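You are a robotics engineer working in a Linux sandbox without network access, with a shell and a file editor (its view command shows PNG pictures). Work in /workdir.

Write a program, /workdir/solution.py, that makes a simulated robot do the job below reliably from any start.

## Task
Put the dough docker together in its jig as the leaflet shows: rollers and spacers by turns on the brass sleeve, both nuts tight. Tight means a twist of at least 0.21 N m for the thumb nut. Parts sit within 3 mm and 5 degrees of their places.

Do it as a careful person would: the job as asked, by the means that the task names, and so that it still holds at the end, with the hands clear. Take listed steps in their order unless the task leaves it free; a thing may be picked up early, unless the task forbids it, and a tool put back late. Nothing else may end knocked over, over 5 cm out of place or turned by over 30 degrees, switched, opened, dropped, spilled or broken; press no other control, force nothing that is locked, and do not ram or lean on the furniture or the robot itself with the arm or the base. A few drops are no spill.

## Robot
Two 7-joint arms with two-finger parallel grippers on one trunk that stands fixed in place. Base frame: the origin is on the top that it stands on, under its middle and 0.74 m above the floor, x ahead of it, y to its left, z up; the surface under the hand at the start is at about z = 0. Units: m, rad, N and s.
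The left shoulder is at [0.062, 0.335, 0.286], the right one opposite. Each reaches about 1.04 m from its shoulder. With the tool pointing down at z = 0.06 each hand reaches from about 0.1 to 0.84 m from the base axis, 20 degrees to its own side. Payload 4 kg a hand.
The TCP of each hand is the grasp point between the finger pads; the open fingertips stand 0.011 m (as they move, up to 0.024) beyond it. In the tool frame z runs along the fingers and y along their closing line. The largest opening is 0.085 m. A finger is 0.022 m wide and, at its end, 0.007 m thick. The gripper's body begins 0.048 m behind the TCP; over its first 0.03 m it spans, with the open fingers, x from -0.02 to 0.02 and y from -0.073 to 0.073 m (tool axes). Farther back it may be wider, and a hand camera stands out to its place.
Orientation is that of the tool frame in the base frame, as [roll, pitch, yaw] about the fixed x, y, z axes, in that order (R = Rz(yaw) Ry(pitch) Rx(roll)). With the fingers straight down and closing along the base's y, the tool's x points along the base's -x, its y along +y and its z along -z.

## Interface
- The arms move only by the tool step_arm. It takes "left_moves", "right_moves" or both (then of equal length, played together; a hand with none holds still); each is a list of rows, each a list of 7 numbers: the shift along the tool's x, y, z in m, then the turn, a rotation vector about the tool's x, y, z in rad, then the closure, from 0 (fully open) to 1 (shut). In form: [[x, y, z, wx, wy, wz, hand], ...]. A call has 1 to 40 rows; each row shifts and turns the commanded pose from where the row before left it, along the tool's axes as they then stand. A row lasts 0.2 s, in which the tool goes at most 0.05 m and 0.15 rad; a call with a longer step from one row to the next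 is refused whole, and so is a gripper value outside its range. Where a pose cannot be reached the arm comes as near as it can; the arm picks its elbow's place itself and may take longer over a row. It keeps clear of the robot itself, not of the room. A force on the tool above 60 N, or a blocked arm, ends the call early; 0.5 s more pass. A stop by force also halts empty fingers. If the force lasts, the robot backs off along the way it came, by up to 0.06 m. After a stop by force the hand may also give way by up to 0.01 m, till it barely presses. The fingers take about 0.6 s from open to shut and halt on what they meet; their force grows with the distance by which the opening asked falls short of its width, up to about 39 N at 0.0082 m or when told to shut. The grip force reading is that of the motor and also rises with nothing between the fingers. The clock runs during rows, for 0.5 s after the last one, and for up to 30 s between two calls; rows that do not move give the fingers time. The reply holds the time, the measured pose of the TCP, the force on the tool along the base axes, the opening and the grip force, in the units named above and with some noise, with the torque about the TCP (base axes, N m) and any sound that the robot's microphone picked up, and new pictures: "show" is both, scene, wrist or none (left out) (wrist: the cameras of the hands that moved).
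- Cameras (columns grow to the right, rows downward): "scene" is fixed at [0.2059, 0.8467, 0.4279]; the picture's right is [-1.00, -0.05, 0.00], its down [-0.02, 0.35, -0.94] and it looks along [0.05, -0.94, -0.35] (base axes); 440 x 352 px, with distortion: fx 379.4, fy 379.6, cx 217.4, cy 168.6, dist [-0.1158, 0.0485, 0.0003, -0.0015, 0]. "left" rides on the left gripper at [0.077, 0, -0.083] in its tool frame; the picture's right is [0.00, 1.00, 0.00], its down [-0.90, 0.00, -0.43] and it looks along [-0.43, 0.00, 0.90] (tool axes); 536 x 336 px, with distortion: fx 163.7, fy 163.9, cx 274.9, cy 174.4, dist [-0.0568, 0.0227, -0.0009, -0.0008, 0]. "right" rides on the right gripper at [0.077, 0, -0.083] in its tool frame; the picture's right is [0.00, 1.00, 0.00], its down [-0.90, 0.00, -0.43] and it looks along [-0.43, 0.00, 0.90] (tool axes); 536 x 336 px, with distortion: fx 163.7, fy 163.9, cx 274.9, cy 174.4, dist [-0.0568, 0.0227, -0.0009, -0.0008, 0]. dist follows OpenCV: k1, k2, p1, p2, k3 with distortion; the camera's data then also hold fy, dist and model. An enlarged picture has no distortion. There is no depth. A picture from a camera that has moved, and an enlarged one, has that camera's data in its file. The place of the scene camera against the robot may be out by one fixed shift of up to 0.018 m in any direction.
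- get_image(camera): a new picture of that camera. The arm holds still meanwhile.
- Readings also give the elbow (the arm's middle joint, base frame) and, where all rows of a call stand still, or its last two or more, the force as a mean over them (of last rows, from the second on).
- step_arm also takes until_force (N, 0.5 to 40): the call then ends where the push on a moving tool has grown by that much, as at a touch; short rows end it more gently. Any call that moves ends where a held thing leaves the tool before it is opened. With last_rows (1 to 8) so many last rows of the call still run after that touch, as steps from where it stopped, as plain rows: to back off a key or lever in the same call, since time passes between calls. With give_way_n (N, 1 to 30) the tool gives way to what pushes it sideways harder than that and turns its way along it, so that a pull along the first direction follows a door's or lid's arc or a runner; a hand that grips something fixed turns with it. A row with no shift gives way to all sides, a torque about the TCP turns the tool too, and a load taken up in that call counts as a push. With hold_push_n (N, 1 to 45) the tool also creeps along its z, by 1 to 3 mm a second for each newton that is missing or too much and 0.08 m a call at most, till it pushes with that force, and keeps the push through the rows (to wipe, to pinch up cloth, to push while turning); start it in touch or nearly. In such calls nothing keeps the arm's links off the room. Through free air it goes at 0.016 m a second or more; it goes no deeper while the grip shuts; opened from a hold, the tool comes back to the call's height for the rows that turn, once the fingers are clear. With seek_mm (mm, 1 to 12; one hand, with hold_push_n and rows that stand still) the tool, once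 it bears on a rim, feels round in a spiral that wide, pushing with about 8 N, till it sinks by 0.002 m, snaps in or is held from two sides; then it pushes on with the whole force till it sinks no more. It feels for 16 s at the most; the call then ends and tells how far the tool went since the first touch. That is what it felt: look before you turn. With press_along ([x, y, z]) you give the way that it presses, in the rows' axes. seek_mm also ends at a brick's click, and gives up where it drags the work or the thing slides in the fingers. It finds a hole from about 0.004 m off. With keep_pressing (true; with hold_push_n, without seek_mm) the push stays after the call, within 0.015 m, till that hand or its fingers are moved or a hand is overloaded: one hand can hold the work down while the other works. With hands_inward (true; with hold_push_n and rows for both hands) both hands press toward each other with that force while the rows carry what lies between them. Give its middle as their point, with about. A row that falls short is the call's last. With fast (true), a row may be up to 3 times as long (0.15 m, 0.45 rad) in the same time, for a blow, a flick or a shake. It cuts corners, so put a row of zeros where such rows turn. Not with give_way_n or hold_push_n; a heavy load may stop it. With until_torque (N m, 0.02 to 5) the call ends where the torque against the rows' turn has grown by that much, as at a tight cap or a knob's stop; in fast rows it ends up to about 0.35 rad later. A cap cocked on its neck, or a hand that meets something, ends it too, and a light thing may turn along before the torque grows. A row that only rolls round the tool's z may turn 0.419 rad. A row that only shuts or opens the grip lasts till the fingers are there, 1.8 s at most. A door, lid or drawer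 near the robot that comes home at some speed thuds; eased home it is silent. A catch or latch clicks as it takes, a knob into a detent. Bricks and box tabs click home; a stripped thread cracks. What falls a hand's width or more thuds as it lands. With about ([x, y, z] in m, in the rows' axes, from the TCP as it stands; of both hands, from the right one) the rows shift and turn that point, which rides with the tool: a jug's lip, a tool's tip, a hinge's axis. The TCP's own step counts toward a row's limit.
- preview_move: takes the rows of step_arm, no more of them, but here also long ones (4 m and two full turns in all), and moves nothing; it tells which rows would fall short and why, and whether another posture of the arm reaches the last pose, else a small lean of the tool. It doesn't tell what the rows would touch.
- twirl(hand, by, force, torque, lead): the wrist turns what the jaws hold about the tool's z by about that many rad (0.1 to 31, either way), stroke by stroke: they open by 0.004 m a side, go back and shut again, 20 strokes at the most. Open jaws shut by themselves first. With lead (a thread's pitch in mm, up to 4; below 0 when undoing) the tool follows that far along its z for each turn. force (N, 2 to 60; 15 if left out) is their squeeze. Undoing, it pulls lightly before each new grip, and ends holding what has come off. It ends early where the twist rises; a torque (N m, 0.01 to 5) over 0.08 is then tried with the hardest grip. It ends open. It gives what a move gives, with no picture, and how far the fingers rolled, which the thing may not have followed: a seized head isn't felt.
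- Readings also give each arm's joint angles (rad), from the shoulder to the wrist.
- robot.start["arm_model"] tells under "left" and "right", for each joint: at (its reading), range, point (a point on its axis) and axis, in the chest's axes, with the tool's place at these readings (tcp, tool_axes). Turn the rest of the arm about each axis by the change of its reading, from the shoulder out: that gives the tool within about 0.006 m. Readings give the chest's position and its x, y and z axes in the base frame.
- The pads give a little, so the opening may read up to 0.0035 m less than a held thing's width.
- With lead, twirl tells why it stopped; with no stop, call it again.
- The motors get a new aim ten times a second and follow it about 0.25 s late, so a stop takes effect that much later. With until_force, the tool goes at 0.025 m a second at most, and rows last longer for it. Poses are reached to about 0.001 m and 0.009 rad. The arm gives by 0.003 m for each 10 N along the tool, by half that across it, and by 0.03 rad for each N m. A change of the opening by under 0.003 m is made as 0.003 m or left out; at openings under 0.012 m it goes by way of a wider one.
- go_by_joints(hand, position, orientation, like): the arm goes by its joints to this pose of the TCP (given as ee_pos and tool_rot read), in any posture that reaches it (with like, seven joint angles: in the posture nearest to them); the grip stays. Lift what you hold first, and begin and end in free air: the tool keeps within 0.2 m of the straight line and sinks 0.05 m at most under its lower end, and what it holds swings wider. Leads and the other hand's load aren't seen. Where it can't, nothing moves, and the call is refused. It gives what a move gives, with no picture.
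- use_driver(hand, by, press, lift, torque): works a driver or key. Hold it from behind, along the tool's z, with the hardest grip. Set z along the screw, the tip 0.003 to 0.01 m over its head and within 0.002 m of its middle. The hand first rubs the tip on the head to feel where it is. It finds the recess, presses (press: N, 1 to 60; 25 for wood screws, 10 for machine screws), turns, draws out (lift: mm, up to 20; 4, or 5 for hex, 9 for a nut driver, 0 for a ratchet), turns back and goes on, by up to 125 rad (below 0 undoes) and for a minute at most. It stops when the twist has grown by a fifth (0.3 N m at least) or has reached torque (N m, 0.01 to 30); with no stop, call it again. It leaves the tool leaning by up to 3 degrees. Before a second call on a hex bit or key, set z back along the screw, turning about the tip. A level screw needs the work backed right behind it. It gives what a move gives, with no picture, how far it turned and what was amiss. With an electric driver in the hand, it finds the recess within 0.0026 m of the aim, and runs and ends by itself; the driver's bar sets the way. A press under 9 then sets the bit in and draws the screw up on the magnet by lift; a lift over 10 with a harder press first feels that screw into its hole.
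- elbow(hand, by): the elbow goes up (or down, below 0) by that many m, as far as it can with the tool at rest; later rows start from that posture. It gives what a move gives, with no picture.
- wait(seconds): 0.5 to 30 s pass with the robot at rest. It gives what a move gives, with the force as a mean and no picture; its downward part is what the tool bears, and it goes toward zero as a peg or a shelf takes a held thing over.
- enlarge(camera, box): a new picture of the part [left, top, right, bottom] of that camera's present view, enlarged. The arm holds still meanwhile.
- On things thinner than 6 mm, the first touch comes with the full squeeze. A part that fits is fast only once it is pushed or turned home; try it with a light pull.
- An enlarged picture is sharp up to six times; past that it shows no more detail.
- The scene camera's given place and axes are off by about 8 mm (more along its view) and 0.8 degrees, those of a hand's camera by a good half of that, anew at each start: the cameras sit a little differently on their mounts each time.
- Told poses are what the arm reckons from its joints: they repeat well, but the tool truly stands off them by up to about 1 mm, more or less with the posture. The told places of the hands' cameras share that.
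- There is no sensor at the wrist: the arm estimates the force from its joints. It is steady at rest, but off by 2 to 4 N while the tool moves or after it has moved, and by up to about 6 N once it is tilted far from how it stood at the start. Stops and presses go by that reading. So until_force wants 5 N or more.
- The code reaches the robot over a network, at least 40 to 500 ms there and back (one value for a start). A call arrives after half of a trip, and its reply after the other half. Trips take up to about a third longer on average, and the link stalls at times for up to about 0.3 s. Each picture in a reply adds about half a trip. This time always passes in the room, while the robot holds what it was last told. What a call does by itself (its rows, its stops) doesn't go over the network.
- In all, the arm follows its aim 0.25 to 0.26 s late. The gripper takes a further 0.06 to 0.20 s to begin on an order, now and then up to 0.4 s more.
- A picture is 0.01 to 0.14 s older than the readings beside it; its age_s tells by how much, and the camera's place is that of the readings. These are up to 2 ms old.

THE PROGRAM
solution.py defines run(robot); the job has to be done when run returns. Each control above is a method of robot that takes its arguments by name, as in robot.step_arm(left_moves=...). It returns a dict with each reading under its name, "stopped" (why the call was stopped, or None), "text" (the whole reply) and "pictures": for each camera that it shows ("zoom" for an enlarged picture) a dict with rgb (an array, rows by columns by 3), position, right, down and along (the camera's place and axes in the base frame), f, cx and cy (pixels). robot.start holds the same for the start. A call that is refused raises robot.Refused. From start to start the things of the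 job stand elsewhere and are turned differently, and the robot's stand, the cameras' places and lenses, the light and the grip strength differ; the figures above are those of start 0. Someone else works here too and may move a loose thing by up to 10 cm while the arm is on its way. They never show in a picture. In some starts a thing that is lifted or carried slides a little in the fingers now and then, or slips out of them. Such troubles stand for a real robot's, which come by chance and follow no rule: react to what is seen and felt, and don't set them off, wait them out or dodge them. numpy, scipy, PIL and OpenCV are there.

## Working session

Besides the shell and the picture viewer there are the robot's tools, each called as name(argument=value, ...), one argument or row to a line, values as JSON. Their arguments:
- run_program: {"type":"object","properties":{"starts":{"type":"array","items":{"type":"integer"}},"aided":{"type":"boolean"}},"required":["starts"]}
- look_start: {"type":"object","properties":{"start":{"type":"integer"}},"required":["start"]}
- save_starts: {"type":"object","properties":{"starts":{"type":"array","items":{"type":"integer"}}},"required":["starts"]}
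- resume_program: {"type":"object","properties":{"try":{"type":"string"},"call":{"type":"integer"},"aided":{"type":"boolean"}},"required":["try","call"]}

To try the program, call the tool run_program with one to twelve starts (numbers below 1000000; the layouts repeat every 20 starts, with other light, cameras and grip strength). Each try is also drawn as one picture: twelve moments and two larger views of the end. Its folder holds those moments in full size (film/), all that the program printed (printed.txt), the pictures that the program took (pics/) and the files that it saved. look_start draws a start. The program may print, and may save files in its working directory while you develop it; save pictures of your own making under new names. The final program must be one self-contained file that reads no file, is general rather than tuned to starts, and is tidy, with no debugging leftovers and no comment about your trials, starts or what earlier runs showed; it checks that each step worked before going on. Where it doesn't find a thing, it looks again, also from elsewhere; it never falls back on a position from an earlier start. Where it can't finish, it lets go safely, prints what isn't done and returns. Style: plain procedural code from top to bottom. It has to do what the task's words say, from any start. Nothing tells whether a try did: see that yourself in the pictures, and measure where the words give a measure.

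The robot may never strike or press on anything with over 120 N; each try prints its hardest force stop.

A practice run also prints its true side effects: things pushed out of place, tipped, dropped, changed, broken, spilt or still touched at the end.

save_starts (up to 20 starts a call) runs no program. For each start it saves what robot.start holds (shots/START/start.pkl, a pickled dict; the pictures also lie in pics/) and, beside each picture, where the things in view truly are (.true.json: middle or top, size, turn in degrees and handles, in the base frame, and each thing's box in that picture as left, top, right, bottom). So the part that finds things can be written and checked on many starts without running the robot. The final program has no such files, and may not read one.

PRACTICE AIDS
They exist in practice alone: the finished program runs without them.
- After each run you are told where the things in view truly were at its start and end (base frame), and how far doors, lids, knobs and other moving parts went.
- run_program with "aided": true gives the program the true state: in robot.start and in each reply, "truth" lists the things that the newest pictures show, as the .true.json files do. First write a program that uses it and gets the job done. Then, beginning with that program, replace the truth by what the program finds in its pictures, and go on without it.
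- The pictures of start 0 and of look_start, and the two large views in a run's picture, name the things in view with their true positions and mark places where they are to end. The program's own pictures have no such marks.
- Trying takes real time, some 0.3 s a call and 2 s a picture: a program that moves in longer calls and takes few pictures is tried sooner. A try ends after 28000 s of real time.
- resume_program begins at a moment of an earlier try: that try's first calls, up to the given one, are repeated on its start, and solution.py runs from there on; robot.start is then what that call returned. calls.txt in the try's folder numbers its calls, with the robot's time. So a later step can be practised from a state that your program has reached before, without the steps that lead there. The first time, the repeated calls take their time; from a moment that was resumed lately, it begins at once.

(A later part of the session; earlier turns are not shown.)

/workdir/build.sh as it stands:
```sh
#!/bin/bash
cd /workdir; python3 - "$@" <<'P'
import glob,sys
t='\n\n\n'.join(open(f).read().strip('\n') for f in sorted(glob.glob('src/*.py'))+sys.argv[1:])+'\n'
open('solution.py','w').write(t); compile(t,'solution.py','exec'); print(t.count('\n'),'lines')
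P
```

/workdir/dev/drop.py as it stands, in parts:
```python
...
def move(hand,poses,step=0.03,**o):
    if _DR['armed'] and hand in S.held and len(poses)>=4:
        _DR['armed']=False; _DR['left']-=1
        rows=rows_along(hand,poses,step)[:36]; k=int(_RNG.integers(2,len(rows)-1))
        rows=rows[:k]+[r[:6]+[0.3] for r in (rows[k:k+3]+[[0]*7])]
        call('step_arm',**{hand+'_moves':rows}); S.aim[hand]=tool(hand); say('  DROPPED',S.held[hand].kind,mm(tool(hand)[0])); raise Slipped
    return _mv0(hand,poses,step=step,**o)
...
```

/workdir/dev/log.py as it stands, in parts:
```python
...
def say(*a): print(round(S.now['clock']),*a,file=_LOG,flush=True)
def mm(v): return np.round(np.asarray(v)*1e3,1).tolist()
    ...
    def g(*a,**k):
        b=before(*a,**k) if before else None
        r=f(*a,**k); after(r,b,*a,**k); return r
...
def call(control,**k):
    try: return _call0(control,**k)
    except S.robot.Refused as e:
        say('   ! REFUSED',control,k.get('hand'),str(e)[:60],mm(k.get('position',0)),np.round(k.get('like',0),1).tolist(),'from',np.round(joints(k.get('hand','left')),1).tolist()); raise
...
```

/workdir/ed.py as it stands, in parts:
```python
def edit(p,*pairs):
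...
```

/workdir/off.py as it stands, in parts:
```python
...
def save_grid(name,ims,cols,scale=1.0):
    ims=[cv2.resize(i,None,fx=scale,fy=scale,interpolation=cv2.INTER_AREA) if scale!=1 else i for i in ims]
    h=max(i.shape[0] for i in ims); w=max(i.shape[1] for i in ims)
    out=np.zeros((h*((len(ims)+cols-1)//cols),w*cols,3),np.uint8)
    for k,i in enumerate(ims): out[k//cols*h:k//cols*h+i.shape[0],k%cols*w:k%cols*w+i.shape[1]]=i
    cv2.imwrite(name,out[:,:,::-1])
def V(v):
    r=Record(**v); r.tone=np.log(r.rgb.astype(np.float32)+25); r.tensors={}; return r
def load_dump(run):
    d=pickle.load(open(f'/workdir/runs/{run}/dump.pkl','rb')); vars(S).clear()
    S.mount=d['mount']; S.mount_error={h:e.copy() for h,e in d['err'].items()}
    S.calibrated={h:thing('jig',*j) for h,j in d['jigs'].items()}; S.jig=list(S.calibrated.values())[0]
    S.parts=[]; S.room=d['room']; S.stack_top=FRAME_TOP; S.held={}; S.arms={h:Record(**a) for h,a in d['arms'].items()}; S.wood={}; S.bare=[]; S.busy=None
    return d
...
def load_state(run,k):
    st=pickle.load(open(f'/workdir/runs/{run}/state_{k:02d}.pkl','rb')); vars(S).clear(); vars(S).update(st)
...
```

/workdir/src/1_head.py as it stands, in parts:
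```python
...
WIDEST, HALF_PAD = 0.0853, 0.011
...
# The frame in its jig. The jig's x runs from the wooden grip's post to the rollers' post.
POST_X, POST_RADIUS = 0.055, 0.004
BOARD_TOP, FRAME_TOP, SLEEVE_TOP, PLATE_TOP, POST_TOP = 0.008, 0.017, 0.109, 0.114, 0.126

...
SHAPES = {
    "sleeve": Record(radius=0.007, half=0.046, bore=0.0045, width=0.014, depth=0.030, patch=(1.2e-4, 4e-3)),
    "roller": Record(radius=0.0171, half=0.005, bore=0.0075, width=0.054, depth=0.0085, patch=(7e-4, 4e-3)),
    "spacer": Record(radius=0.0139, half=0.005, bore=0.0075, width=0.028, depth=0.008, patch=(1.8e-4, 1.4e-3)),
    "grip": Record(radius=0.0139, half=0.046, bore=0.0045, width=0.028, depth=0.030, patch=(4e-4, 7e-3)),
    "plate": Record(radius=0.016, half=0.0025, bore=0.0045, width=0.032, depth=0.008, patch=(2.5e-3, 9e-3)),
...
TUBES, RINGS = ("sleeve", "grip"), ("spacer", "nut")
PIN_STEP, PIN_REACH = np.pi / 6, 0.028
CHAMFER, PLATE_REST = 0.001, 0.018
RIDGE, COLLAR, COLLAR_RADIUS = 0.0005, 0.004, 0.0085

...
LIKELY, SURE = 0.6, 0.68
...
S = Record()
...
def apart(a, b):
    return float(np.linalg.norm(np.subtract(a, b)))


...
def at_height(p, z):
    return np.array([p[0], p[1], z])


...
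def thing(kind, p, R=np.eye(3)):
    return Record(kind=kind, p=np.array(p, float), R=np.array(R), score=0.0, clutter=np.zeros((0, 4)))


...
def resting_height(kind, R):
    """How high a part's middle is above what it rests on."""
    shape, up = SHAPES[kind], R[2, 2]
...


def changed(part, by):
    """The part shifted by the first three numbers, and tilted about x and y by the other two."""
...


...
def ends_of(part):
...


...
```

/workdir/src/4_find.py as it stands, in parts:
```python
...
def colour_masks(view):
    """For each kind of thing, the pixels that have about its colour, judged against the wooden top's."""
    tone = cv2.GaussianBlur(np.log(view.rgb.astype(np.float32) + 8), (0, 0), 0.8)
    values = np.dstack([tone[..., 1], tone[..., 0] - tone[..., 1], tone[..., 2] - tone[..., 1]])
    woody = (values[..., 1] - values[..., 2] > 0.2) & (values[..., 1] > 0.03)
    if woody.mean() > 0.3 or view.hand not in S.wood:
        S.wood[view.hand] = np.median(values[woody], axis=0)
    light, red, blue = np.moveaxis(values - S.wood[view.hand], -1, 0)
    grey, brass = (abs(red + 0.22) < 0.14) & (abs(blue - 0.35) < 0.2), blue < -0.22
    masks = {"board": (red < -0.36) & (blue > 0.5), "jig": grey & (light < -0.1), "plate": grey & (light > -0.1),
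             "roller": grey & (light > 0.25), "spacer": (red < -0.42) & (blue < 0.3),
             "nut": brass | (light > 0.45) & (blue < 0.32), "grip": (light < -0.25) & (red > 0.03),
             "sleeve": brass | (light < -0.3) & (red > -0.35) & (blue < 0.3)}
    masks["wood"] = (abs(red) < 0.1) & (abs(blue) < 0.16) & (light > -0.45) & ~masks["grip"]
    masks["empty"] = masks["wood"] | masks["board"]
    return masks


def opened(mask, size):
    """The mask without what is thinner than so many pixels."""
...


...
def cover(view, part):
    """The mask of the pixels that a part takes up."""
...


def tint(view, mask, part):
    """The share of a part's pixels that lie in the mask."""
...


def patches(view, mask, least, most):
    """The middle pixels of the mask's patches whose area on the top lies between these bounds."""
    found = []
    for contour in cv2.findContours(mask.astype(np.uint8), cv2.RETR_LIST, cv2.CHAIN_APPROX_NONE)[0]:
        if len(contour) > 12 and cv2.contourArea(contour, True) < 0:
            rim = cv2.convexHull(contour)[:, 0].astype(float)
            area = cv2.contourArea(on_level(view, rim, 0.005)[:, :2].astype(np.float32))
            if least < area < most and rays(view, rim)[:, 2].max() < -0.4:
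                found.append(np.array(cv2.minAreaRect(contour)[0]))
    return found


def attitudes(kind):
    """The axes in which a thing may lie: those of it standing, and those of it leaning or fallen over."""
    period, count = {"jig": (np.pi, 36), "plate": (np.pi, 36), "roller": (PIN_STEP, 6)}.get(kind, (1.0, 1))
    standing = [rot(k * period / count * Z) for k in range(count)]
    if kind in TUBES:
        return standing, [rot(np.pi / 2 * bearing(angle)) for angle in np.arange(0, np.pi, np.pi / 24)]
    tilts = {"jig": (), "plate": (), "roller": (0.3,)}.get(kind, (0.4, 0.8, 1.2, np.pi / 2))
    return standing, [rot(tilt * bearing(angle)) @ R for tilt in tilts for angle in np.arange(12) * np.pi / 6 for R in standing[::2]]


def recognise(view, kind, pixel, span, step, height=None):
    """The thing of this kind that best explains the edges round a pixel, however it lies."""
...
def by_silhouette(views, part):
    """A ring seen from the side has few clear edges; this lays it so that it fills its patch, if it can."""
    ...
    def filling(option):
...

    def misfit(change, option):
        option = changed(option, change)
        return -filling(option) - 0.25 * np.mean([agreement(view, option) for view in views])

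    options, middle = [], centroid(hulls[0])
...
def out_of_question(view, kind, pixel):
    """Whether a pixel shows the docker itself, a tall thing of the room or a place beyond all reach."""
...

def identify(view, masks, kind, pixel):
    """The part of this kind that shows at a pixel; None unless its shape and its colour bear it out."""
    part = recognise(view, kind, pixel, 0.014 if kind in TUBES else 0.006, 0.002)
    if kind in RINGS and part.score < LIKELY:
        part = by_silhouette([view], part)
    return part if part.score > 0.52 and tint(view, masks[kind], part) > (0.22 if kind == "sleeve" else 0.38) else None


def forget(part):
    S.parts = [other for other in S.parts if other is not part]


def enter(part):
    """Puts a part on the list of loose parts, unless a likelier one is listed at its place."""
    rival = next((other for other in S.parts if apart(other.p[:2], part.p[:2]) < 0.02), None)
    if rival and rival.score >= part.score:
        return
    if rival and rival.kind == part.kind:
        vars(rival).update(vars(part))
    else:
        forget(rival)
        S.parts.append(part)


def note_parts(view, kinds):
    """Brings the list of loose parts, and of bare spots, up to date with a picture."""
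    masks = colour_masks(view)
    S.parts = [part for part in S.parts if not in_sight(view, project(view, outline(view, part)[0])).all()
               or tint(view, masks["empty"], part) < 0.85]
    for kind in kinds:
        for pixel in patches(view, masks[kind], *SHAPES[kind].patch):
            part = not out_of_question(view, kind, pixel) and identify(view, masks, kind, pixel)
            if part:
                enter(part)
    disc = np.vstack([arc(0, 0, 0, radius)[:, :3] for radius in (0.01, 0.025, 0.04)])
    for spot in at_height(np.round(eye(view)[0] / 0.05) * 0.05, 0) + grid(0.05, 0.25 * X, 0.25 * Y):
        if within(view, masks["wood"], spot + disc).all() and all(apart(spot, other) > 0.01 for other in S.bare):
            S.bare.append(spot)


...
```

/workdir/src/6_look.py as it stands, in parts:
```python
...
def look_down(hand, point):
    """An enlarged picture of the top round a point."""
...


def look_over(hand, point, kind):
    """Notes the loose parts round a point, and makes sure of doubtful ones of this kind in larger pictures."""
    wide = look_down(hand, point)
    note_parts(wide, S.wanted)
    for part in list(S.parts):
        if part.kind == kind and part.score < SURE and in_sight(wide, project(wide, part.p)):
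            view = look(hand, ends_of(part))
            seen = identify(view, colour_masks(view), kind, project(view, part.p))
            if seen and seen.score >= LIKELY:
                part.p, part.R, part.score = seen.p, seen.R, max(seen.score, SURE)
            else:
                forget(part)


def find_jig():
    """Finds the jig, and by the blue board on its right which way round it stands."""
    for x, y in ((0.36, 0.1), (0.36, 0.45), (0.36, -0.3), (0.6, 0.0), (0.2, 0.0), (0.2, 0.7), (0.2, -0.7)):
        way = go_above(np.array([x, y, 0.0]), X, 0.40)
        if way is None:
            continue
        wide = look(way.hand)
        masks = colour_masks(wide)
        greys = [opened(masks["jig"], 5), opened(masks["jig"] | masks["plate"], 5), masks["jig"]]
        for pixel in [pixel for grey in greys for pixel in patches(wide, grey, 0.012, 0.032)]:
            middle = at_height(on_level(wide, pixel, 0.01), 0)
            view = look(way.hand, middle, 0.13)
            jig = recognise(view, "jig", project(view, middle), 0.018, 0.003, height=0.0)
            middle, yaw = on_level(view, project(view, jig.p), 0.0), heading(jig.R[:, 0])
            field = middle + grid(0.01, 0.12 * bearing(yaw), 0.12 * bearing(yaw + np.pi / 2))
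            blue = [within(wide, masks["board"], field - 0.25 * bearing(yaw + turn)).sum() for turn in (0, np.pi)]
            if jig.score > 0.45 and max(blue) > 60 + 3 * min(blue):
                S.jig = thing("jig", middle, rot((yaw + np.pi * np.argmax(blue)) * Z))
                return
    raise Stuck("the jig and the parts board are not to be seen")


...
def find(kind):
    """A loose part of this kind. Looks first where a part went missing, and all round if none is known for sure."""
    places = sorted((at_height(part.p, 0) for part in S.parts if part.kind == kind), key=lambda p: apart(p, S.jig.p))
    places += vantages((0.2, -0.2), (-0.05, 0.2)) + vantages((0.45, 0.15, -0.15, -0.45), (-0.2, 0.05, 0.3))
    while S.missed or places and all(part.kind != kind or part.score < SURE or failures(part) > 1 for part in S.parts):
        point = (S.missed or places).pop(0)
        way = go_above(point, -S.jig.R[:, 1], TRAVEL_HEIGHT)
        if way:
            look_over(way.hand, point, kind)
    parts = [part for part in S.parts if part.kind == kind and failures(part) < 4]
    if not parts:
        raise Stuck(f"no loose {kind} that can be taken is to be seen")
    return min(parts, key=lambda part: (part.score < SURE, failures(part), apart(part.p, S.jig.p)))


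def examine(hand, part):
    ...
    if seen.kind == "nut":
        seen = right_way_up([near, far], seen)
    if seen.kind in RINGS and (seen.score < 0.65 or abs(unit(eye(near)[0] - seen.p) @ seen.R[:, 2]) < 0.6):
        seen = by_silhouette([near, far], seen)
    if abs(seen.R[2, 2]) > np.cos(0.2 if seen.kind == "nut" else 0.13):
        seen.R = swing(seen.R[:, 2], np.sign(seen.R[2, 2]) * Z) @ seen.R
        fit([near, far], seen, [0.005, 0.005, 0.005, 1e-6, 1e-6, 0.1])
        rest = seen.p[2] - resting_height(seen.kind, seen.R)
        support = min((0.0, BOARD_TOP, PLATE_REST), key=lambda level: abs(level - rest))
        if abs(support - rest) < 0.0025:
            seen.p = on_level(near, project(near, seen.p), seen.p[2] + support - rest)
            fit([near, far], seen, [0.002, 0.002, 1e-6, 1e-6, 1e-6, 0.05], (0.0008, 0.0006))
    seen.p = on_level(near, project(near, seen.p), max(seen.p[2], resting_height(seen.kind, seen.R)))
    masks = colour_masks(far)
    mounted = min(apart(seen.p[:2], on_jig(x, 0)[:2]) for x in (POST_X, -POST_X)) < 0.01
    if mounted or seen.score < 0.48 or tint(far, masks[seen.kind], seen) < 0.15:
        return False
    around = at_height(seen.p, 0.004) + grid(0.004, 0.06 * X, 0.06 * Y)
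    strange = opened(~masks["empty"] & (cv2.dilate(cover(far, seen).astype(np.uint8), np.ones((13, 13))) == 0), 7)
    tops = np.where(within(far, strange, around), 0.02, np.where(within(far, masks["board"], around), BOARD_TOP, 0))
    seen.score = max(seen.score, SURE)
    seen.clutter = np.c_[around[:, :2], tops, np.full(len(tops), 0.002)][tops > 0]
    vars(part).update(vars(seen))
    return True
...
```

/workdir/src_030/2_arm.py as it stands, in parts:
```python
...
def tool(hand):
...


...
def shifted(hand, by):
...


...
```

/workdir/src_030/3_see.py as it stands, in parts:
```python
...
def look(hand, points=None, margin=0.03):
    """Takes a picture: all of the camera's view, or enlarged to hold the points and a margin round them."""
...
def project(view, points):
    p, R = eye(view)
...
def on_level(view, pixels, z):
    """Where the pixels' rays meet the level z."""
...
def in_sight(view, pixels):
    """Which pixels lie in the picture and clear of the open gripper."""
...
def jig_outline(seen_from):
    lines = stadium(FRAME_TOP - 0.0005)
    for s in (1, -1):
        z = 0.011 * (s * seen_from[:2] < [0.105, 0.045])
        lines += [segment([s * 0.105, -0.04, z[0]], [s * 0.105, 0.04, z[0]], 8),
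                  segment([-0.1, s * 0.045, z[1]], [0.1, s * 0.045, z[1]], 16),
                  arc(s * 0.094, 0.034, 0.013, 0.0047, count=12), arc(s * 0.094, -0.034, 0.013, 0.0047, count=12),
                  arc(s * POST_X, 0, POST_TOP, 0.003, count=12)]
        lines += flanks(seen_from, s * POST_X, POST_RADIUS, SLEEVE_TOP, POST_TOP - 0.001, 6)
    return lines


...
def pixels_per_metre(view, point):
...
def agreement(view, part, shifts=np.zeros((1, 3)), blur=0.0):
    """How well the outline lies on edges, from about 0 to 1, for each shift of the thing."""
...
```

View /workdir/a.png

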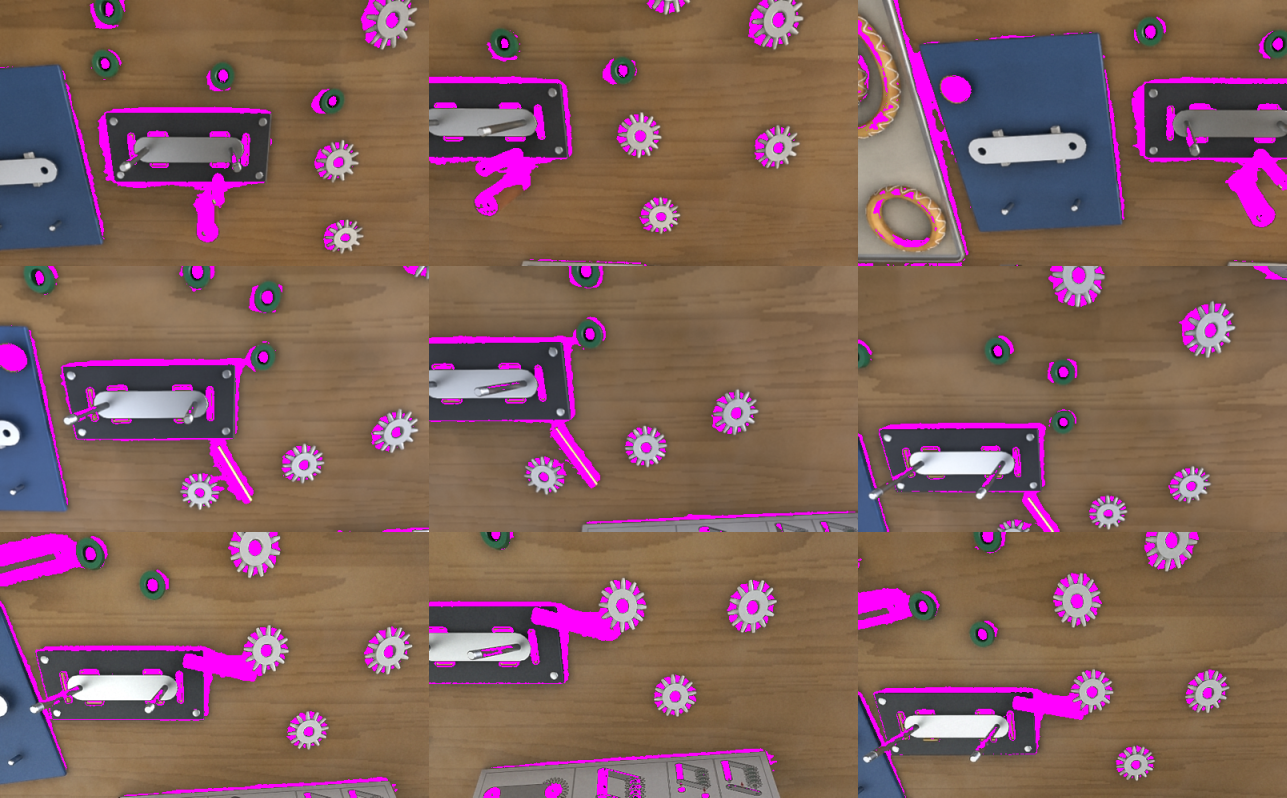

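```bash
cd /workdir && cat > _a.py <<'E'
from off import *
def chans(view):
    colour_masks(view)
    tone = cv2.GaussianBlur(np.log(view.rgb.astype(np.float32) + 8), (0, 0), 0.8)
    values = np.dstack([tone[..., 1], tone[..., 0] - tone[..., 1], tone[..., 2] - tone[..., 1]])
    return np.moveaxis(values - S.wood[view.hand], -1, 0)
ims=[]
def add(v,true):
    l,r,b=chans(v); u=project(v,np.array(true)).astype(int)
    x0=np.clip(u[0]-60,0,536-120); y0=np.clip(u[1]-60,0,336-120); sl=np.s_[y0:y0+120,x0:x0+120]
    im=v.rgb.copy(); g=np.zeros_like(im); g[b<-0.1]=(0,0,255); g[b<-0.16]=(0,255,0); g[b<-0.22]=(255,255,0)
    ims.append(np.vstack([im[sl],g[sl]]))
for s,true,ks,st in ((81,(.399,-.073,.058),(1,3,4,7),(.466,-.305,.054)),(83,(.407,.044,.007),(1,3,4),(.422,-.259,.054)),(86,(.337,.017,.015),(1,3,11),(.461,-.277,.054))):
    d=load_dump(f'031_start{s}'); T=d['tiles'][d['ntiles']:]
    off=len(T)-17 if s!=86 else 0
    for k in ks: add(V(T[k]),true)
    for t in d['tiles'][:d['ntiles']]:
        v=V(t)
        if in_sight(v,project(v,np.array(st))): add(v,st)
for run in sorted(glob.glob('runs/022*'))[:8]:
    d=load_dump(run.split('/')[1]); e=[e for e in d['examine'] if e[1]=='sleeve']
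    if not e: continue
    for t in d['tiles'][:d['ntiles']]:
        v=V(t)
        if in_sight(v,project(v,e[0][3])): add(v,e[0][3]); break
save_grid('a.png',ims,12,1.0)
E
python3 _a.py
```

```text
(no output)
```

View /workdir/a.png

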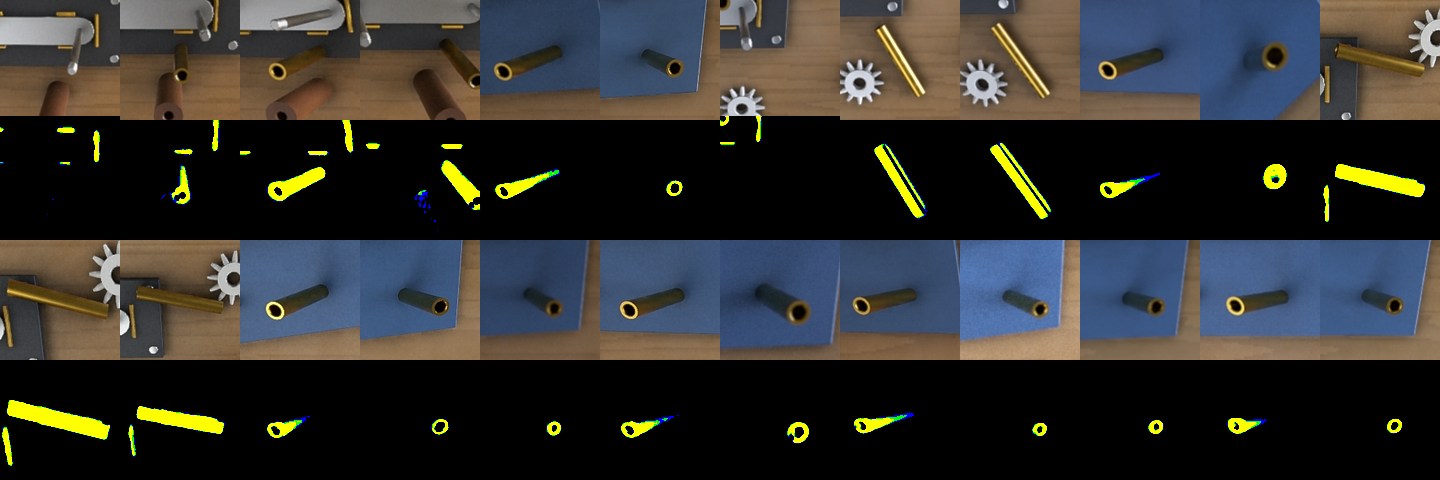

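```bash
cd /workdir && cp -r src src_031 && cat > _e.py <<'E'
from ed import edit
edit('src/1_head.py',
 ('BOARD_TOP, FRAME_TOP, SLEEVE_TOP, PLATE_TOP, POST_TOP = 0.008, 0.017, 0.109, 0.114, 0.126',
  'JIG_TOP, FRAME_TOP, SLEEVE_TOP, PLATE_TOP, POST_TOP = 0.012, 0.017, 0.109, 0.114, 0.126\nBOARD_TOP, PLATE_REST = 0.008, 0.018'),
 ('CHAMFER, PLATE_REST = 0.001, 0.018\nRIDGE, COLLAR, COLLAR_RADIUS = 0.0005, 0.004, 0.0085','CHAMFER, RIDGE, COLLAR, COLLAR_RADIUS = 0.001, 0.0005, 0.004, 0.0085'))
edit('src/4_find.py',
 ('''def attitudes(kind):''','''def seeds(view, mask, point):
    """Pixels, 2 cm apart, all over the mask round a point; they find a part whose patch runs into others."""
    size = 1 + 2 * round(0.003 * pixels_per_metre(view, point))
    cells = np.unique(np.round(on_level(view, np.argwhere(opened(mask, size))[:, ::-1], 0.0) / 0.02), axis=0) * 0.02
    return [project(view, cell) for cell in cells if apart(cell[:2], point[:2]) < 0.22]


def attitudes(kind):'''),
 ('''        option = changed(option, change)
        return -filling(option) - 0.25 * np.mean([agreement(view, option) for view in views])''',
  '''        option = changed(option, change)
        afloat = max(0.0, abs(option.p[2] - resting_height(part.kind, option.R) - 0.008) - 0.014)
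        return 50 * afloat - filling(option) - 0.25 * np.mean([agreement(view, option) for view in views])'''),
 (('def identify(view','def forget('),'''def identify(view, masks, kind, pixel, span=0.006):
    """The loose part of this kind that shows about a pixel; None unless its shape and its colour bear it out."""
    if out_of_question(view, kind, pixel):
        return None
    part = recognise(view, kind, pixel, 0.014 if kind in TUBES else span, 0.002)
    if kind in RINGS and part.score < LIKELY:
        part = by_silhouette([view], part)
    coloured = tint(view, masks[kind], part) > (0.22 if kind == "sleeve" else 0.38)
    return part if part.score > 0.52 and coloured and not out_of_question(view, kind, project(view, part.p)) else None


'''),
 ('''    if rival and rival.score >= part.score:''','''    if rival and rival.score >= part.score:'''),
 ('''            part = not out_of_question(view, kind, pixel) and identify(view, masks, kind, pixel)
''','''            part = identify(view, masks, kind, pixel)
'''))
E
python3 _e.py; cat ed.py; cat > _a.py <<'E'
from off import *
for s,true in ((81,(.399,-.073,.058)),(83,(.407,.044,.007)),(86,(.337,.017,.015))):
    d=load_dump(f'031_start{s}'); true=np.array(true)
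    T=d['tiles'][d['ntiles']:]
    for k,t in enumerate(T):
        v=V(t); S.jig=S.calibrated[v.hand]
        if k==0 or not in_sight(v,project(v,true)): continue
        m=colour_masks(v); t0=time.time()
        px=seeds(v,m['sleeve'],on_level(v,np.array([268.,168]),0))
        F=[p for p in (identify(v,m,'sleeve',u,0.012) for u in px) if p]
        print(s,k,len(px),round(time.time()-t0,1),[(np.round((p.p-true)*1e3).astype(int).tolist(),round(float(p.R[2,2]),1),round(p.score,2)) for p in sorted(F,key=lambda p:-p.score)[:4]])
E
python3 _a.py
```

```text
def edit(p,*pairs):
    s=open(p).read()
    for a,b in pairs:
        if isinstance(a,tuple):
            i=s.index(a[0]); j=s.index(a[1],i+1) if a[1] else len(s); s=s[:i]+b+s[j:]
        else:
            assert s.count(a)==1,(p,a,s.count(a)); s=s.replace(a,b)
    open(p,'w').write(s)
81 1 55 4.5 [([-182, 43, -48], 0.0, 0.68), ([-182, 43, -48], -0.0, 0.68), ([-181, 44, -49], 0.1, 0.65), ([-181, 43, -49], 0.1, 0.64)]
81 3 63 4.4 [([-121, 5, -12], 1.0, 0.72), ([3, 0, -9], 1.0, 0.72), ([3, 0, -9], 1.0, 0.72), ([3, 0, -9], 1.0, 0.72)]
81 4 52 4.2 [([2, -4, -7], 1.0, 0.86), ([2, -4, -7], 1.0, 0.86), ([2, -5, -8], 1.0, 0.84), ([2, -5, -8], 1.0, 0.84)]
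81 7 43 3.5 [([-136, -133, -11], 1.0, 0.77), ([-136, -133, -11], 1.0, 0.76), ([-126, -393, -46], 0.0, 0.54), ([-126, -393, -46], -0.0, 0.54)]
81 12 42 3.6 []
81 13 34 2.4 []
81 15 41 3.3 []
83 1 38 2.9 [([-125, -68, 42], 1.0, 0.74), ([-125, -68, 43], 1.0, 0.74), ([-125, -68, 42], 1.0, 0.74), ([-125, -68, 42], 1.0, 0.74)]
83 3 35 2.7 [([-3, 4, 1], 0.1, 0.64), ([0, -1, 2], 0.0, 0.56), ([0, -1, 2], 0.0, 0.55)]
83 4 35 2.9 [([-3, 5, 2], -0.0, 0.68), ([-3, 5, 2], -0.1, 0.68), ([-3, 5, 2], -0.1, 0.68), ([-2, 3, 1], -0.1, 0.66)]
83 12 35 3.2 [([-5, 4, 4], 0.1, 0.68), ([-5, 5, 4], 0.2, 0.66), ([-8, 8, 4], 0.1, 0.61), ([-208, 35, 43], 1.0, 0.6)]
83 13 43 2.6 [([2, 0, 2], 0.0, 0.7), ([0, 3, 2], 0.0, 0.69), ([0, 3, 1], 0.0, 0.67), ([2, 0, 2], 0.0, 0.63)]
83 15 43 3.3 [([-226, -221, 42], 1.0, 0.58), ([-226, -221, 42], 1.0, 0.57)]
86 1 46 3.6 [([0, 0, -8], -0.0, 0.63), ([0, 0, -8], -0.0, 0.63), ([-107, -225, -5], 0.1, 0.62), ([-107, -224, -4], 0.1, 0.61)]
86 2 42 3.3 [([0, -1, -7], -0.1, 0.74), ([0, -1, -7], -0.1, 0.74), ([-109, -207, -3], 0.2, 0.63), ([-2, -1, -5], -0.1, 0.61)]
86 3 38 2.5 [([-1, -1, -2], -0.1, 0.73), ([-1, -1, -2], -0.1, 0.73), ([-1, -1, -2], -0.1, 0.64), ([-18, 60, 32], 1.0, 0.55)]
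86 11 52 4.5 [([1, -1, -5], 0.0, 0.73), ([1, -1, -5], 0.0, 0.73), ([-123, 35, 31], 1.0, 0.64), ([-123, 35, 31], 1.0, 0.64)]
86 14 60 4.7 [([-113, -223, 2], -0.1, 0.61), ([-113, -223, 2], -0.1, 0.61), ([-109, -223, 0], -0.1, 0.57), ([-111, -223, 1], -0.1, 0.55)]
```

```bash
cd /workdir && python3 - <<'E'
from ed import edit
edit('src/4_find.py',('''"sleeve": brass | (light < -0.3) & (red > -0.35) & (blue < 0.3)}''','''"sleeve": brass | (light < -0.3) & (red > -0.35) & (blue < 0.3), "brass": brass}'''))
E
cat > _a.py <<'E'
from off import *
tr=[];fa=[]
def area(v,m,p): return (m['brass']&cover(v,p)).sum()/pixels_per_metre(v,p.p)**2*1e6
for run in sorted(glob.glob('runs/02[2]*')+glob.glob('runs/03[01]*')):
    d=load_dump(run.split('/')[1]); e=[e for e in d['examine'] if e[1]=='sleeve']
    if not e: continue
    true=e[0][3]; row=[]
    for t in d['tiles'][:d['ntiles']+1]:
        v=V(t); m=colour_masks(v)
        for u in patches(v,m['sleeve'],*SHAPES['sleeve'].patch):
            p=identify(v,m,'sleeve',u)
            if p: 
                if apart(p.p[:2],true[:2])<0.015: row.append((round(area(v,m,p)),round(p.score,2)))
                else: fa.append((round(area(v,m,p)),round(p.score,2)))
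    v=V(e[0][0][1]); m=colour_masks(v)
    print(run,row,'far',round(area(v,m,thing('sleeve',true,e[0][4]))))
print(sorted(fa))
E
python3 _a.py
```

```text
runs/022_start61 [(105, 0.85), (366, 0.84), (168, 0.83)] far 195
runs/022_start63 [(270, 0.93), (173, 0.81), (117, 0.89)] far 126
runs/022_start64 [(104, 0.85), (139, 0.78)] far 130
runs/022_start65 [(311, 0.91), (160, 0.71), (104, 0.89)] far 123
runs/022_start66 [(99, 0.86), (210, 0.84), (125, 0.8)] far 167
runs/022_start67 [(114, 0.91), (294, 0.83), (144, 0.81)] far 171
runs/022_start70 [(237, 0.93), (180, 0.74), (113, 0.86)] far 122
runs/022_start73 [(105, 0.89), (306, 0.86), (139, 0.81)] far 133
runs/022_start74 [(166, 0.73), (420, 0.92), (77, 0.89)] far 112Traceback (most recent call last):
  File "/workdir/_a.py", line 5, in <module>
    d=load_dump(run.split('/')[1]); e=[e for e in d['examine'] if e[1]=='sleeve']
  File "/workdir/off.py", line 31, in load_dump
    S.calibrated={h:thing('jig',*j) for h,j in d['jigs'].items()}; S.jig=list(S.calibrated.values())[0]
                                                                         ~~~~~~~~~~~~~~~~~~~~~~~~~~~^^^
IndexError: list index out of range
```

```bash
cd /workdir && sed -i "s/^for run in sorted(glob.glob('runs\/02\[2\]\*')+glob.glob('runs\/03\[01\]\*')):/for run in sorted(glob.glob('runs\/022*7[67]')+glob.glob('runs\/03[01]*')):/" _a.py && python3 _a.py
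```

```text
runs/022_start76 [(110, 0.9), (220, 0.87), (136, 0.88)] far 181
runs/022_start77 [(238, 0.93), (107, 0.88), (101, 0.87)] far 117
runs/030_start80 [(347, 0.89), (142, 0.85), (142, 0.86)] far 165
runs/030_start82 [(152, 0.92), (105, 0.9), (134, 0.9)] far 144
runs/031_start81 [(418, 0.92), (101, 0.87), (160, 0.88)] far 164
runs/031_start83 [(280, 0.93), (157, 0.8), (115, 0.88)] far 129
runs/031_start86 [(225, 0.93), (86, 0.91), (151, 0.82)] far 133
[(0, 0.52), (0, 0.53), (0, 0.53), (0, 0.53), (0, 0.54), (0, 0.54), (0, 0.54), (0, 0.58), (0, 0.6), (0, 0.63), (0, 0.63), (0, 0.64), (0, 0.65), (0, 0.65), (0, 0.67), (0, 0.74), (8, 0.67), (92, 0.54)]
```

```bash
cd /workdir && cat > _e.py <<'E'
from ed import edit
edit('src/4_find.py',
 ('''def patches(view''','''def coloured(view, masks, part, share):
    """Whether about this share of a part's pixels has its colour; a sleeve mirrors much, but shows some brass."""
    if part.kind == "sleeve" and (masks["brass"] & cover(view, part)).sum() < 4e-5 * pixels_per_metre(view, part.p) ** 2:
        return False
    return tint(view, masks[part.kind], part) > share * (0.6 if part.kind == "sleeve" else 1.0)


def patches(view'''),
 ('''    coloured = tint(view, masks[kind], part) > (0.22 if kind == "sleeve" else 0.38)
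    return part if part.score > 0.52 and coloured and not out_of_question(view, kind, project(view, part.p)) else None''',
  '''    borne_out = part.score > 0.52 and coloured(view, masks, part, 0.38)
    return part if borne_out and not out_of_question(view, kind, project(view, part.p)) else None'''))
edit('src/6_look.py',
 ('tint(far, masks[seen.kind], seen) < 0.15','not coloured(far, masks, seen, 0.15)'),
 ('support = min((0.0, BOARD_TOP, PLATE_REST), key=lambda level: abs(level - rest))',
  '''on_base = (abs((seen.p - S.jig.p) @ S.jig.R)[:2] < JIG_HALF).all()
        support = min((JIG_TOP, FRAME_TOP) if on_base else (0.0, BOARD_TOP, PLATE_REST), key=lambda level: abs(level - rest))'''),
 (('def look_over(','def find_jig'),'''def look_over(hand, point, kind, combing=False):
    """Notes the loose parts round a point, and makes sure of doubtful ones of this kind in larger pictures."""
    wide = look_down(hand, point)
    note_parts(wide, S.wanted)
    masks = colour_masks(wide)
    for pixel in seeds(wide, masks[kind], at_height(point, 0)) if combing else ():
        enter(identify(wide, masks, kind, pixel, 0.012))
    for part in list(S.parts):
        if part.kind == kind and part.score < SURE and in_sight(wide, project(wide, part.p)):
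            view = look(hand, ends_of(part))
            seen = identify(view, colour_masks(view), kind, project(view, part.p))
            forget(part)
            if seen and seen.score >= LIKELY:
                part.p, part.R, part.score = seen.p, seen.R, max(seen.score, SURE)
                enter(part)


'''),
 ('            look_over(way.hand, point, kind)','            look_over(way.hand, point, kind, combing=True)'))
edit('src/4_find.py',
 ('''    """Puts a part on the list of loose parts, unless a likelier one is listed at its place."""
    rival = next((other for other in S.parts if apart(other.p[:2], part.p[:2]) < 0.02), None)
    if rival and rival.score >= part.score:
        return''','''    """Puts a part, if any, on the list of loose parts, unless a likelier one is listed at its place."""
    rival = part and next((other for other in S.parts if apart(other.p[:2], part.p[:2]) < 0.02), None)
    if part is None or rival and rival.score >= part.score:
        return'''),
 ('''            part = identify(view, masks, kind, pixel)
            if part:
                enter(part)
''','''            enter(identify(view, masks, kind, pixel))
'''))
edit('src/1_head.py',('POST_X, POST_RADIUS = 0.055, 0.004','POST_X, POST_RADIUS, JIG_HALF = 0.055, 0.004, (0.105, 0.045)'))
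edit('src/3_see.py',('(s * seen_from[:2] < [0.105, 0.045])','(s * seen_from[:2] < JIG_HALF)'))
E
python3 _e.py; cat > _a.py <<'E'
from off import *
import re
for run in sys.argv[1:]:
    load_state(run,0); known=[p for p in S.parts if p.score>0.6]
    d=load_dump(run); out={}; tt={}
    for k,t in enumerate(d['tiles'][:d['ntiles']]):
        v=V(t); S.jig=S.calibrated[v.hand]; m=colour_masks(v)
        for kind in SHAPES:
            t0=time.time(); S.parts=[]
            for u in seeds(v,m[kind],on_level(v,np.array([268.,168]),0)): enter(identify(v,m,kind,u,0.012))
            tt[kind]=max(tt.get(kind,0),round(time.time()-t0,1))
            for p in S.parts:
                near=min(known,key=lambda o:apart(o.p[:2],p.p[:2]))
                if not(near.kind==kind and apart(near.p[:2],p.p[:2])<0.02): out.setdefault(kind,[]).append(f"{np.round(p.p*1e3).astype(int).tolist()}{p.R[2,2]:.1f}:{p.score:.2f}"+(near.kind if apart(near.p[:2],p.p[:2])<0.05 else ''))
    print(run,tt)
    for k,o in out.items(): print('   ',k,' '.join(o)[:600])
E
(python3 _a.py 031_start81 022_start64 > _o1.txt 2>&1 &  python3 _a.py 031_start86 022_start77 > _o2.txt 2>&1; wait); cat _o1.txt _o2.txt
```

```text
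031_start81 {'sleeve': 4.2, 'roller': 16.4, 'spacer': 1.4, 'grip': 0.6, 'plate': 13.7, 'nut': 10.2}
022_start64 {'sleeve': 7.8, 'roller': 11.5, 'spacer': 3.5, 'grip': 0.5, 'plate': 11.9, 'nut': 13.3}
    nut [-57, -72, 14]0.9:0.57roller
031_start86 {'sleeve': 3.4, 'roller': 16.4, 'spacer': 3.0, 'grip': 1.0, 'plate': 13.3, 'nut': 8.3}
    nut [153, 156, 32]-0.9:0.60roller [209, 55, 19]0.9:0.52roller [380, -280, 15]1.0:0.70
022_start77 {'sleeve': 4.8, 'roller': 40.9, 'spacer': 4.7, 'grip': 0.5, 'plate': 26.7, 'nut': 11.2}
    nut [232, 134, 17]0.1:0.60roller [379, 165, 34]-0.8:0.60roller [379, 149, 35]-0.7:0.60roller
```

```bash
cd /workdir && cat > dev/neardrop.py <<'E'
# practice only: the whole job, in which every part is dropped once near its post
_RNG=np.random.default_rng(); _DR=dict(left=0); DROPS=1
_mh0=measure_in_hand
def measure_in_hand(hand):
    if _DR['left']>0 and tool(hand)[0][2]>0.12 and apart(tool(hand)[0][:2],S.jig.p[:2])<0.13:
        _DR['left']-=1
        move(hand,[shifted(hand,0.02*Z),shifted(hand,np.r_[_RNG.normal(0,0.02,2),0.02])])
        call('step_arm',**{hand+'_moves':[[0]*6+[max(0.0,0.85-SHAPES[S.held[hand].kind].width/WIDEST)]]*4}); say('  DROPPED',S.held[hand].kind,mm(S.jig.R.T@(tool(hand)[0]-S.jig.p))); raise Slipped
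    return _mh0(hand)
_po=put_on
def put_on(step):
    _DR['left']=DROPS
    return _po(step)
E
./build.sh dev/log.py dev/neardrop.py; ls -l --time-style=full-iso runs/031_start8*/film.png
```

```text
1733 lines
-rw-r--r-- 1 agent agent 1629310 1970-01-01 00:00:00.000000000 +0000 runs/031_start81/film.png
-rw-r--r-- 1 agent agent 1507580 1970-01-01 00:00:00.000000000 +0000 runs/031_start83/film.png
-rw-r--r-- 1 agent agent 1519526 1970-01-01 00:00:00.000000000 +0000 runs/031_start86/film.png
```

run_program(
  starts=[100,108,109,111],
)

```text
start 100: the program ran to its end; ended at 1187 s after 698 calls; force stops 0; side effects: none; picture: runs/032_start100/film.png
truly, at the start (base frame, m): brass sleeve middle [0.407, -0.313, 0.054], turned -96.0 degrees; wooden grip middle [0.487, -0.227, 0.046], turned 138.0 degrees; pin roller middle [0.129, 0.238, 0.005], turned -47.0 degrees; pin roller middle [0.172, 0.091, 0.005], turned -35.0 degrees; pin roller middle [0.27, 0.159, 0.005], turned -155.0 degrees; pin roller middle [0.318, 0.065, 0.005], turned 177.0 degrees; pin roller middle [0.363, 0.171, 0.005], turned 142.0 degrees; green spacer middle [0.221, -0.053, 0.005], turned 51.0 degrees; green spacer middle [0.062, -0.094, 0.005], turned 161.0 degrees; green spacer middle [0.162, -0.067, 0.005], turned 113.0 degrees; green spacer middle [0.204, -0.188, 0.005], turned -131.0 degrees; side plate middle [0.323, -0.35, 0.021], turned -96.0 degrees; thumb nut middle [0.084, -0.176, 0.007], turned -98.0 degrees; thumb nut middle [0.235, -0.316, 0.015], turned -161.0 degrees; almond ring middle [0.445, -0.542, 0.011], turned -90.0 degrees; ring cake leaflet middle [0.623, -0.62, 0.133], turned -90.0 degrees
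truly, at the end (base frame, m): brass sleeve middle [0.31, -0.055, 0.063], turned -98.0 degrees; wooden grip middle [0.487, -0.227, 0.046], turned 138.0 degrees; pin roller middle [0.31, -0.055, 0.082], turned -15.0 degrees; pin roller middle [0.483, -0.022, 0.005], turned -32.0 degrees; pin roller middle [0.31, -0.056, 0.042], turned -107.0 degrees; pin roller middle [0.311, -0.056, 0.022], turned -150.0 degrees; pin roller middle [0.31, -0.055, 0.062], turned 180.0 degrees; green spacer middle [0.31, -0.055, 0.052], turned -64.0 degrees; green spacer middle [0.465, 0.006, 0.01], turned 105.0 degrees; green spacer middle [0.311, -0.056, 0.072], turned -147.0 degrees; green spacer middle [0.31, -0.055, 0.032], turned -87.0 degrees; side plate middle [0.323, -0.35, 0.021], turned -96.0 degrees; thumb nut middle [0.084, -0.176, 0.007], turned -98.0 degrees; thumb nut middle [0.235, -0.316, 0.015], turned -161.0 degrees; ring cake leaflet middle [0.623, -0.62, 0.133], turned -90.0 degrees; almond ring middle [0.445, -0.542, 0.011], turned -90.0 degrees
Stopped: no loose spacer that can be taken is to be seen. Not done: spacer, roller, grip, plate, nut, nut.

start 108: the program ran to its end; ended at 2526 s after 1087 calls; force stops 0; side effects: none; picture: runs/032_start108/film.png
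truly, at the start (base frame, m): brass sleeve middle [0.473, -0.234, 0.054], turned -81.0 degrees; wooden grip middle [0.456, -0.354, 0.054], turned -75.0 degrees; pin roller middle [0.201, 0.231, 0.005], turned 140.0 degrees; pin roller middle [0.229, 0.102, 0.005], turned -89.0 degrees; pin roller middle [0.473, 0.253, 0.005], turned -38.0 degrees; pin roller middle [0.352, 0.163, 0.005], turned -28.0 degrees; pin roller middle [0.489, 0.089, 0.005], turned 167.0 degrees; green spacer middle [0.249, 0.008, 0.005], turned -78.0 degrees; green spacer middle [0.154, -0.003, 0.005], turned -87.0 degrees; green spacer middle [0.296, -0.02, 0.005], turned 101.0 degrees; green spacer middle [0.172, -0.119, 0.005], turned 119.0 degrees; side plate middle [0.401, -0.291, 0.021], turned -81.0 degrees; thumb nut middle [0.343, -0.251, 0.015], turned 30.0 degrees; thumb nut middle [0.184, -0.329, 0.007], turned -59.0 degrees; blue parts board middle [0.401, -0.291, 0.015], turned -81.0 degrees; docker frame middle [0.36, -0.06, 0.069], turned -90.0 degrees
truly, at the end (base frame, m): brass sleeve middle [0.36, -0.005, 0.063], turned -83.0 degrees; wooden grip middle [0.359, -0.114, 0.063], turned 117.0 degrees; pin roller middle [0.36, -0.005, 0.101], turned 32.0 degrees; pin roller middle [0.36, -0.005, 0.022], turned 0.0 degrees; pin roller middle [0.36, -0.005, 0.081], turned -72.0 degrees; pin roller middle [0.36, -0.005, 0.042], turned 26.0 degrees; pin roller middle [0.359, -0.005, 0.062], turned 153.0 degrees; green spacer middle [0.359, -0.005, 0.032], turned -45.0 degrees; green spacer middle [0.36, -0.004, 0.071], turned -128.0 degrees; green spacer middle [0.36, -0.005, 0.091], turned 117.0 degrees; green spacer middle [0.36, -0.004, 0.052], turned 174.0 degrees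; side plate middle [0.434, -0.037, 0.003], turned -82.0 degrees; thumb nut middle [0.343, -0.251, 0.015], turned 30.0 degrees; thumb nut middle [0.184, -0.329, 0.007], turned -59.0 degrees; ring cake leaflet middle [0.673, -0.57, 0.133], turned -90.0 degrees; almond ring middle [0.495, -0.492, 0.011], turned -90.0 degrees
Stopped: no loose plate that can be taken is to be seen. Not done: plate, nut, nut.

start 109: the program ran to its end; ended at 1960 s after 776 calls; force stops 0; side effects: none; picture: runs/032_start109/film.png
truly, at the start (base frame, m): brass sleeve middle [0.484, -0.363, 0.054], turned -93.0 degrees; wooden grip middle [0.489, -0.237, 0.046], turned 69.0 degrees; pin roller middle [0.121, 0.087, 0.005], turned -178.0 degrees; pin roller middle [0.21, 0.05, 0.005], turned -78.0 degrees; pin roller middle [0.38, 0.216, 0.005], turned -24.0 degrees; pin roller middle [0.373, 0.016, 0.005], turned -174.0 degrees; pin roller middle [0.471, 0.065, 0.005], turned 32.0 degrees; green spacer middle [0.166, -0.174, 0.005], turned -97.0 degrees; green spacer middle [0.256, -0.099, 0.005], turned -58.0 degrees; green spacer middle [0.201, -0.249, 0.005], turned -29.0 degrees; green spacer middle [0.267, -0.227, 0.005], turned -118.0 degrees; side plate middle [0.401, -0.403, 0.021], turned -93.0 degrees; thumb nut middle [0.203, -0.406, 0.007], turned -59.0 degrees; thumb nut middle [0.132, -0.393, 0.007], turned 70.0 degrees; docker leaflet middle [0.672, -0.024, 0.133], turned -91.0 degrees; docker frame middle [0.36, -0.16, 0.069], turned -90.0 degrees
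truly, at the end (base frame, m): brass sleeve middle [0.359, -0.106, 0.063], turned -69.0 degrees; wooden grip middle [0.489, -0.237, 0.046], turned 69.0 degrees; pin roller middle [0.359, -0.106, 0.062], turned 120.0 degrees; pin roller middle [0.359, -0.105, 0.042], turned 132.0 degrees; pin roller middle [0.36, -0.106, 0.082], turned -135.0 degrees; pin roller middle [0.369, -0.164, 0.022], turned -172.0 degrees; pin roller middle [0.359, -0.106, 0.022], turned 10.0 degrees; green spacer middle [0.36, -0.105, 0.092], turned 86.0 degrees; green spacer middle [0.359, -0.106, 0.052], turned -6.0 degrees; green spacer middle [0.359, -0.105, 0.032], turned -47.0 degrees; side plate middle [0.401, -0.403, 0.021], turned -93.0 degrees; thumb nut middle [0.203, -0.406, 0.007], turned -59.0 degrees; thumb nut middle [0.132, -0.393, 0.007], turned 70.0 degrees; ring cake leaflet middle [0.674, -0.67, 0.133], turned -90.0 degrees; almond ring middle [0.495, -0.592, 0.011], turned -90.0 degrees; almond ring middle [0.465, -0.74, 0.011], turned -90.0 degrees
Stopped: no loose roller that can be taken is to be seen. Not done: roller, grip, plate, nut, nut.

start 111: the program ran to its end; ended at 1598 s after 918 calls; force stops 0; side effects: none; picture: runs/032_start111/film.png
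truly, at the start (base frame, m): brass sleeve middle [0.393, -0.246, 0.054], turned -86.0 degrees; wooden grip middle [0.418, 0.025, 0.046], turned 83.0 degrees; pin roller middle [0.075, 0.118, 0.005], turned 54.0 degrees; pin roller middle [0.218, 0.084, 0.005], turned 106.0 degrees; pin roller middle [0.209, 0.223, 0.005], turned 41.0 degrees; pin roller middle [0.355, 0.085, 0.005], turned -92.0 degrees; pin roller middle [0.429, 0.175, 0.005], turned 139.0 degrees; green spacer middle [0.185, 0.014, 0.005], turned -128.0 degrees; green spacer middle [0.221, -0.065, 0.005], turned 168.0 degrees; green spacer middle [0.153, -0.079, 0.005], turned -17.0 degrees; green spacer middle [0.157, -0.133, 0.005], turned 23.0 degrees; side plate middle [0.316, -0.296, 0.021], turned -86.0 degrees; thumb nut middle [0.206, -0.266, 0.015], turned 174.0 degrees; thumb nut middle [0.256, -0.361, 0.015], turned -120.0 degrees; blue parts board middle [0.316, -0.296, 0.015], turned -86.0 degrees; almond ring middle [0.445, -0.492, 0.011], turned -90.0 degrees
truly, at the end (base frame, m): brass sleeve middle [0.31, -0.006, 0.063], turned 69.0 degrees; wooden grip middle [0.419, 0.026, 0.046], turned 83.0 degrees; pin roller middle [0.31, -0.005, 0.062], turned -5.0 degrees; pin roller middle [0.31, -0.006, 0.022], turned 59.0 degrees; pin roller middle [0.31, -0.006, 0.082], turned 16.0 degrees; pin roller middle [0.3, -0.067, 0.022], turned -90.0 degrees; pin roller middle [0.31, -0.006, 0.042], turned 166.0 degrees; green spacer middle [0.31, -0.006, 0.072], turned 65.0 degrees; green spacer middle [0.307, -0.04, 0.036], turned 175.0 degrees; green spacer middle [0.31, -0.005, 0.032], turned -109.0 degrees; green spacer middle [0.31, -0.006, 0.052], turned -86.0 degrees; side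 plate middle [0.316, -0.296, 0.021], turned -86.0 degrees; thumb nut middle [0.206, -0.266, 0.015], turned 174.0 degrees; thumb nut middle [0.256, -0.361, 0.015], turned -120.0 degrees; ring cake leaflet middle [0.623, -0.57, 0.133], turned -90.0 degrees; almond ring middle [0.445, -0.492, 0.011], turned -90.0 degrees
Stopped: no loose spacer that can be taken is to be seen. Not done: spacer, roller, grip, plate, nut, nut.
```

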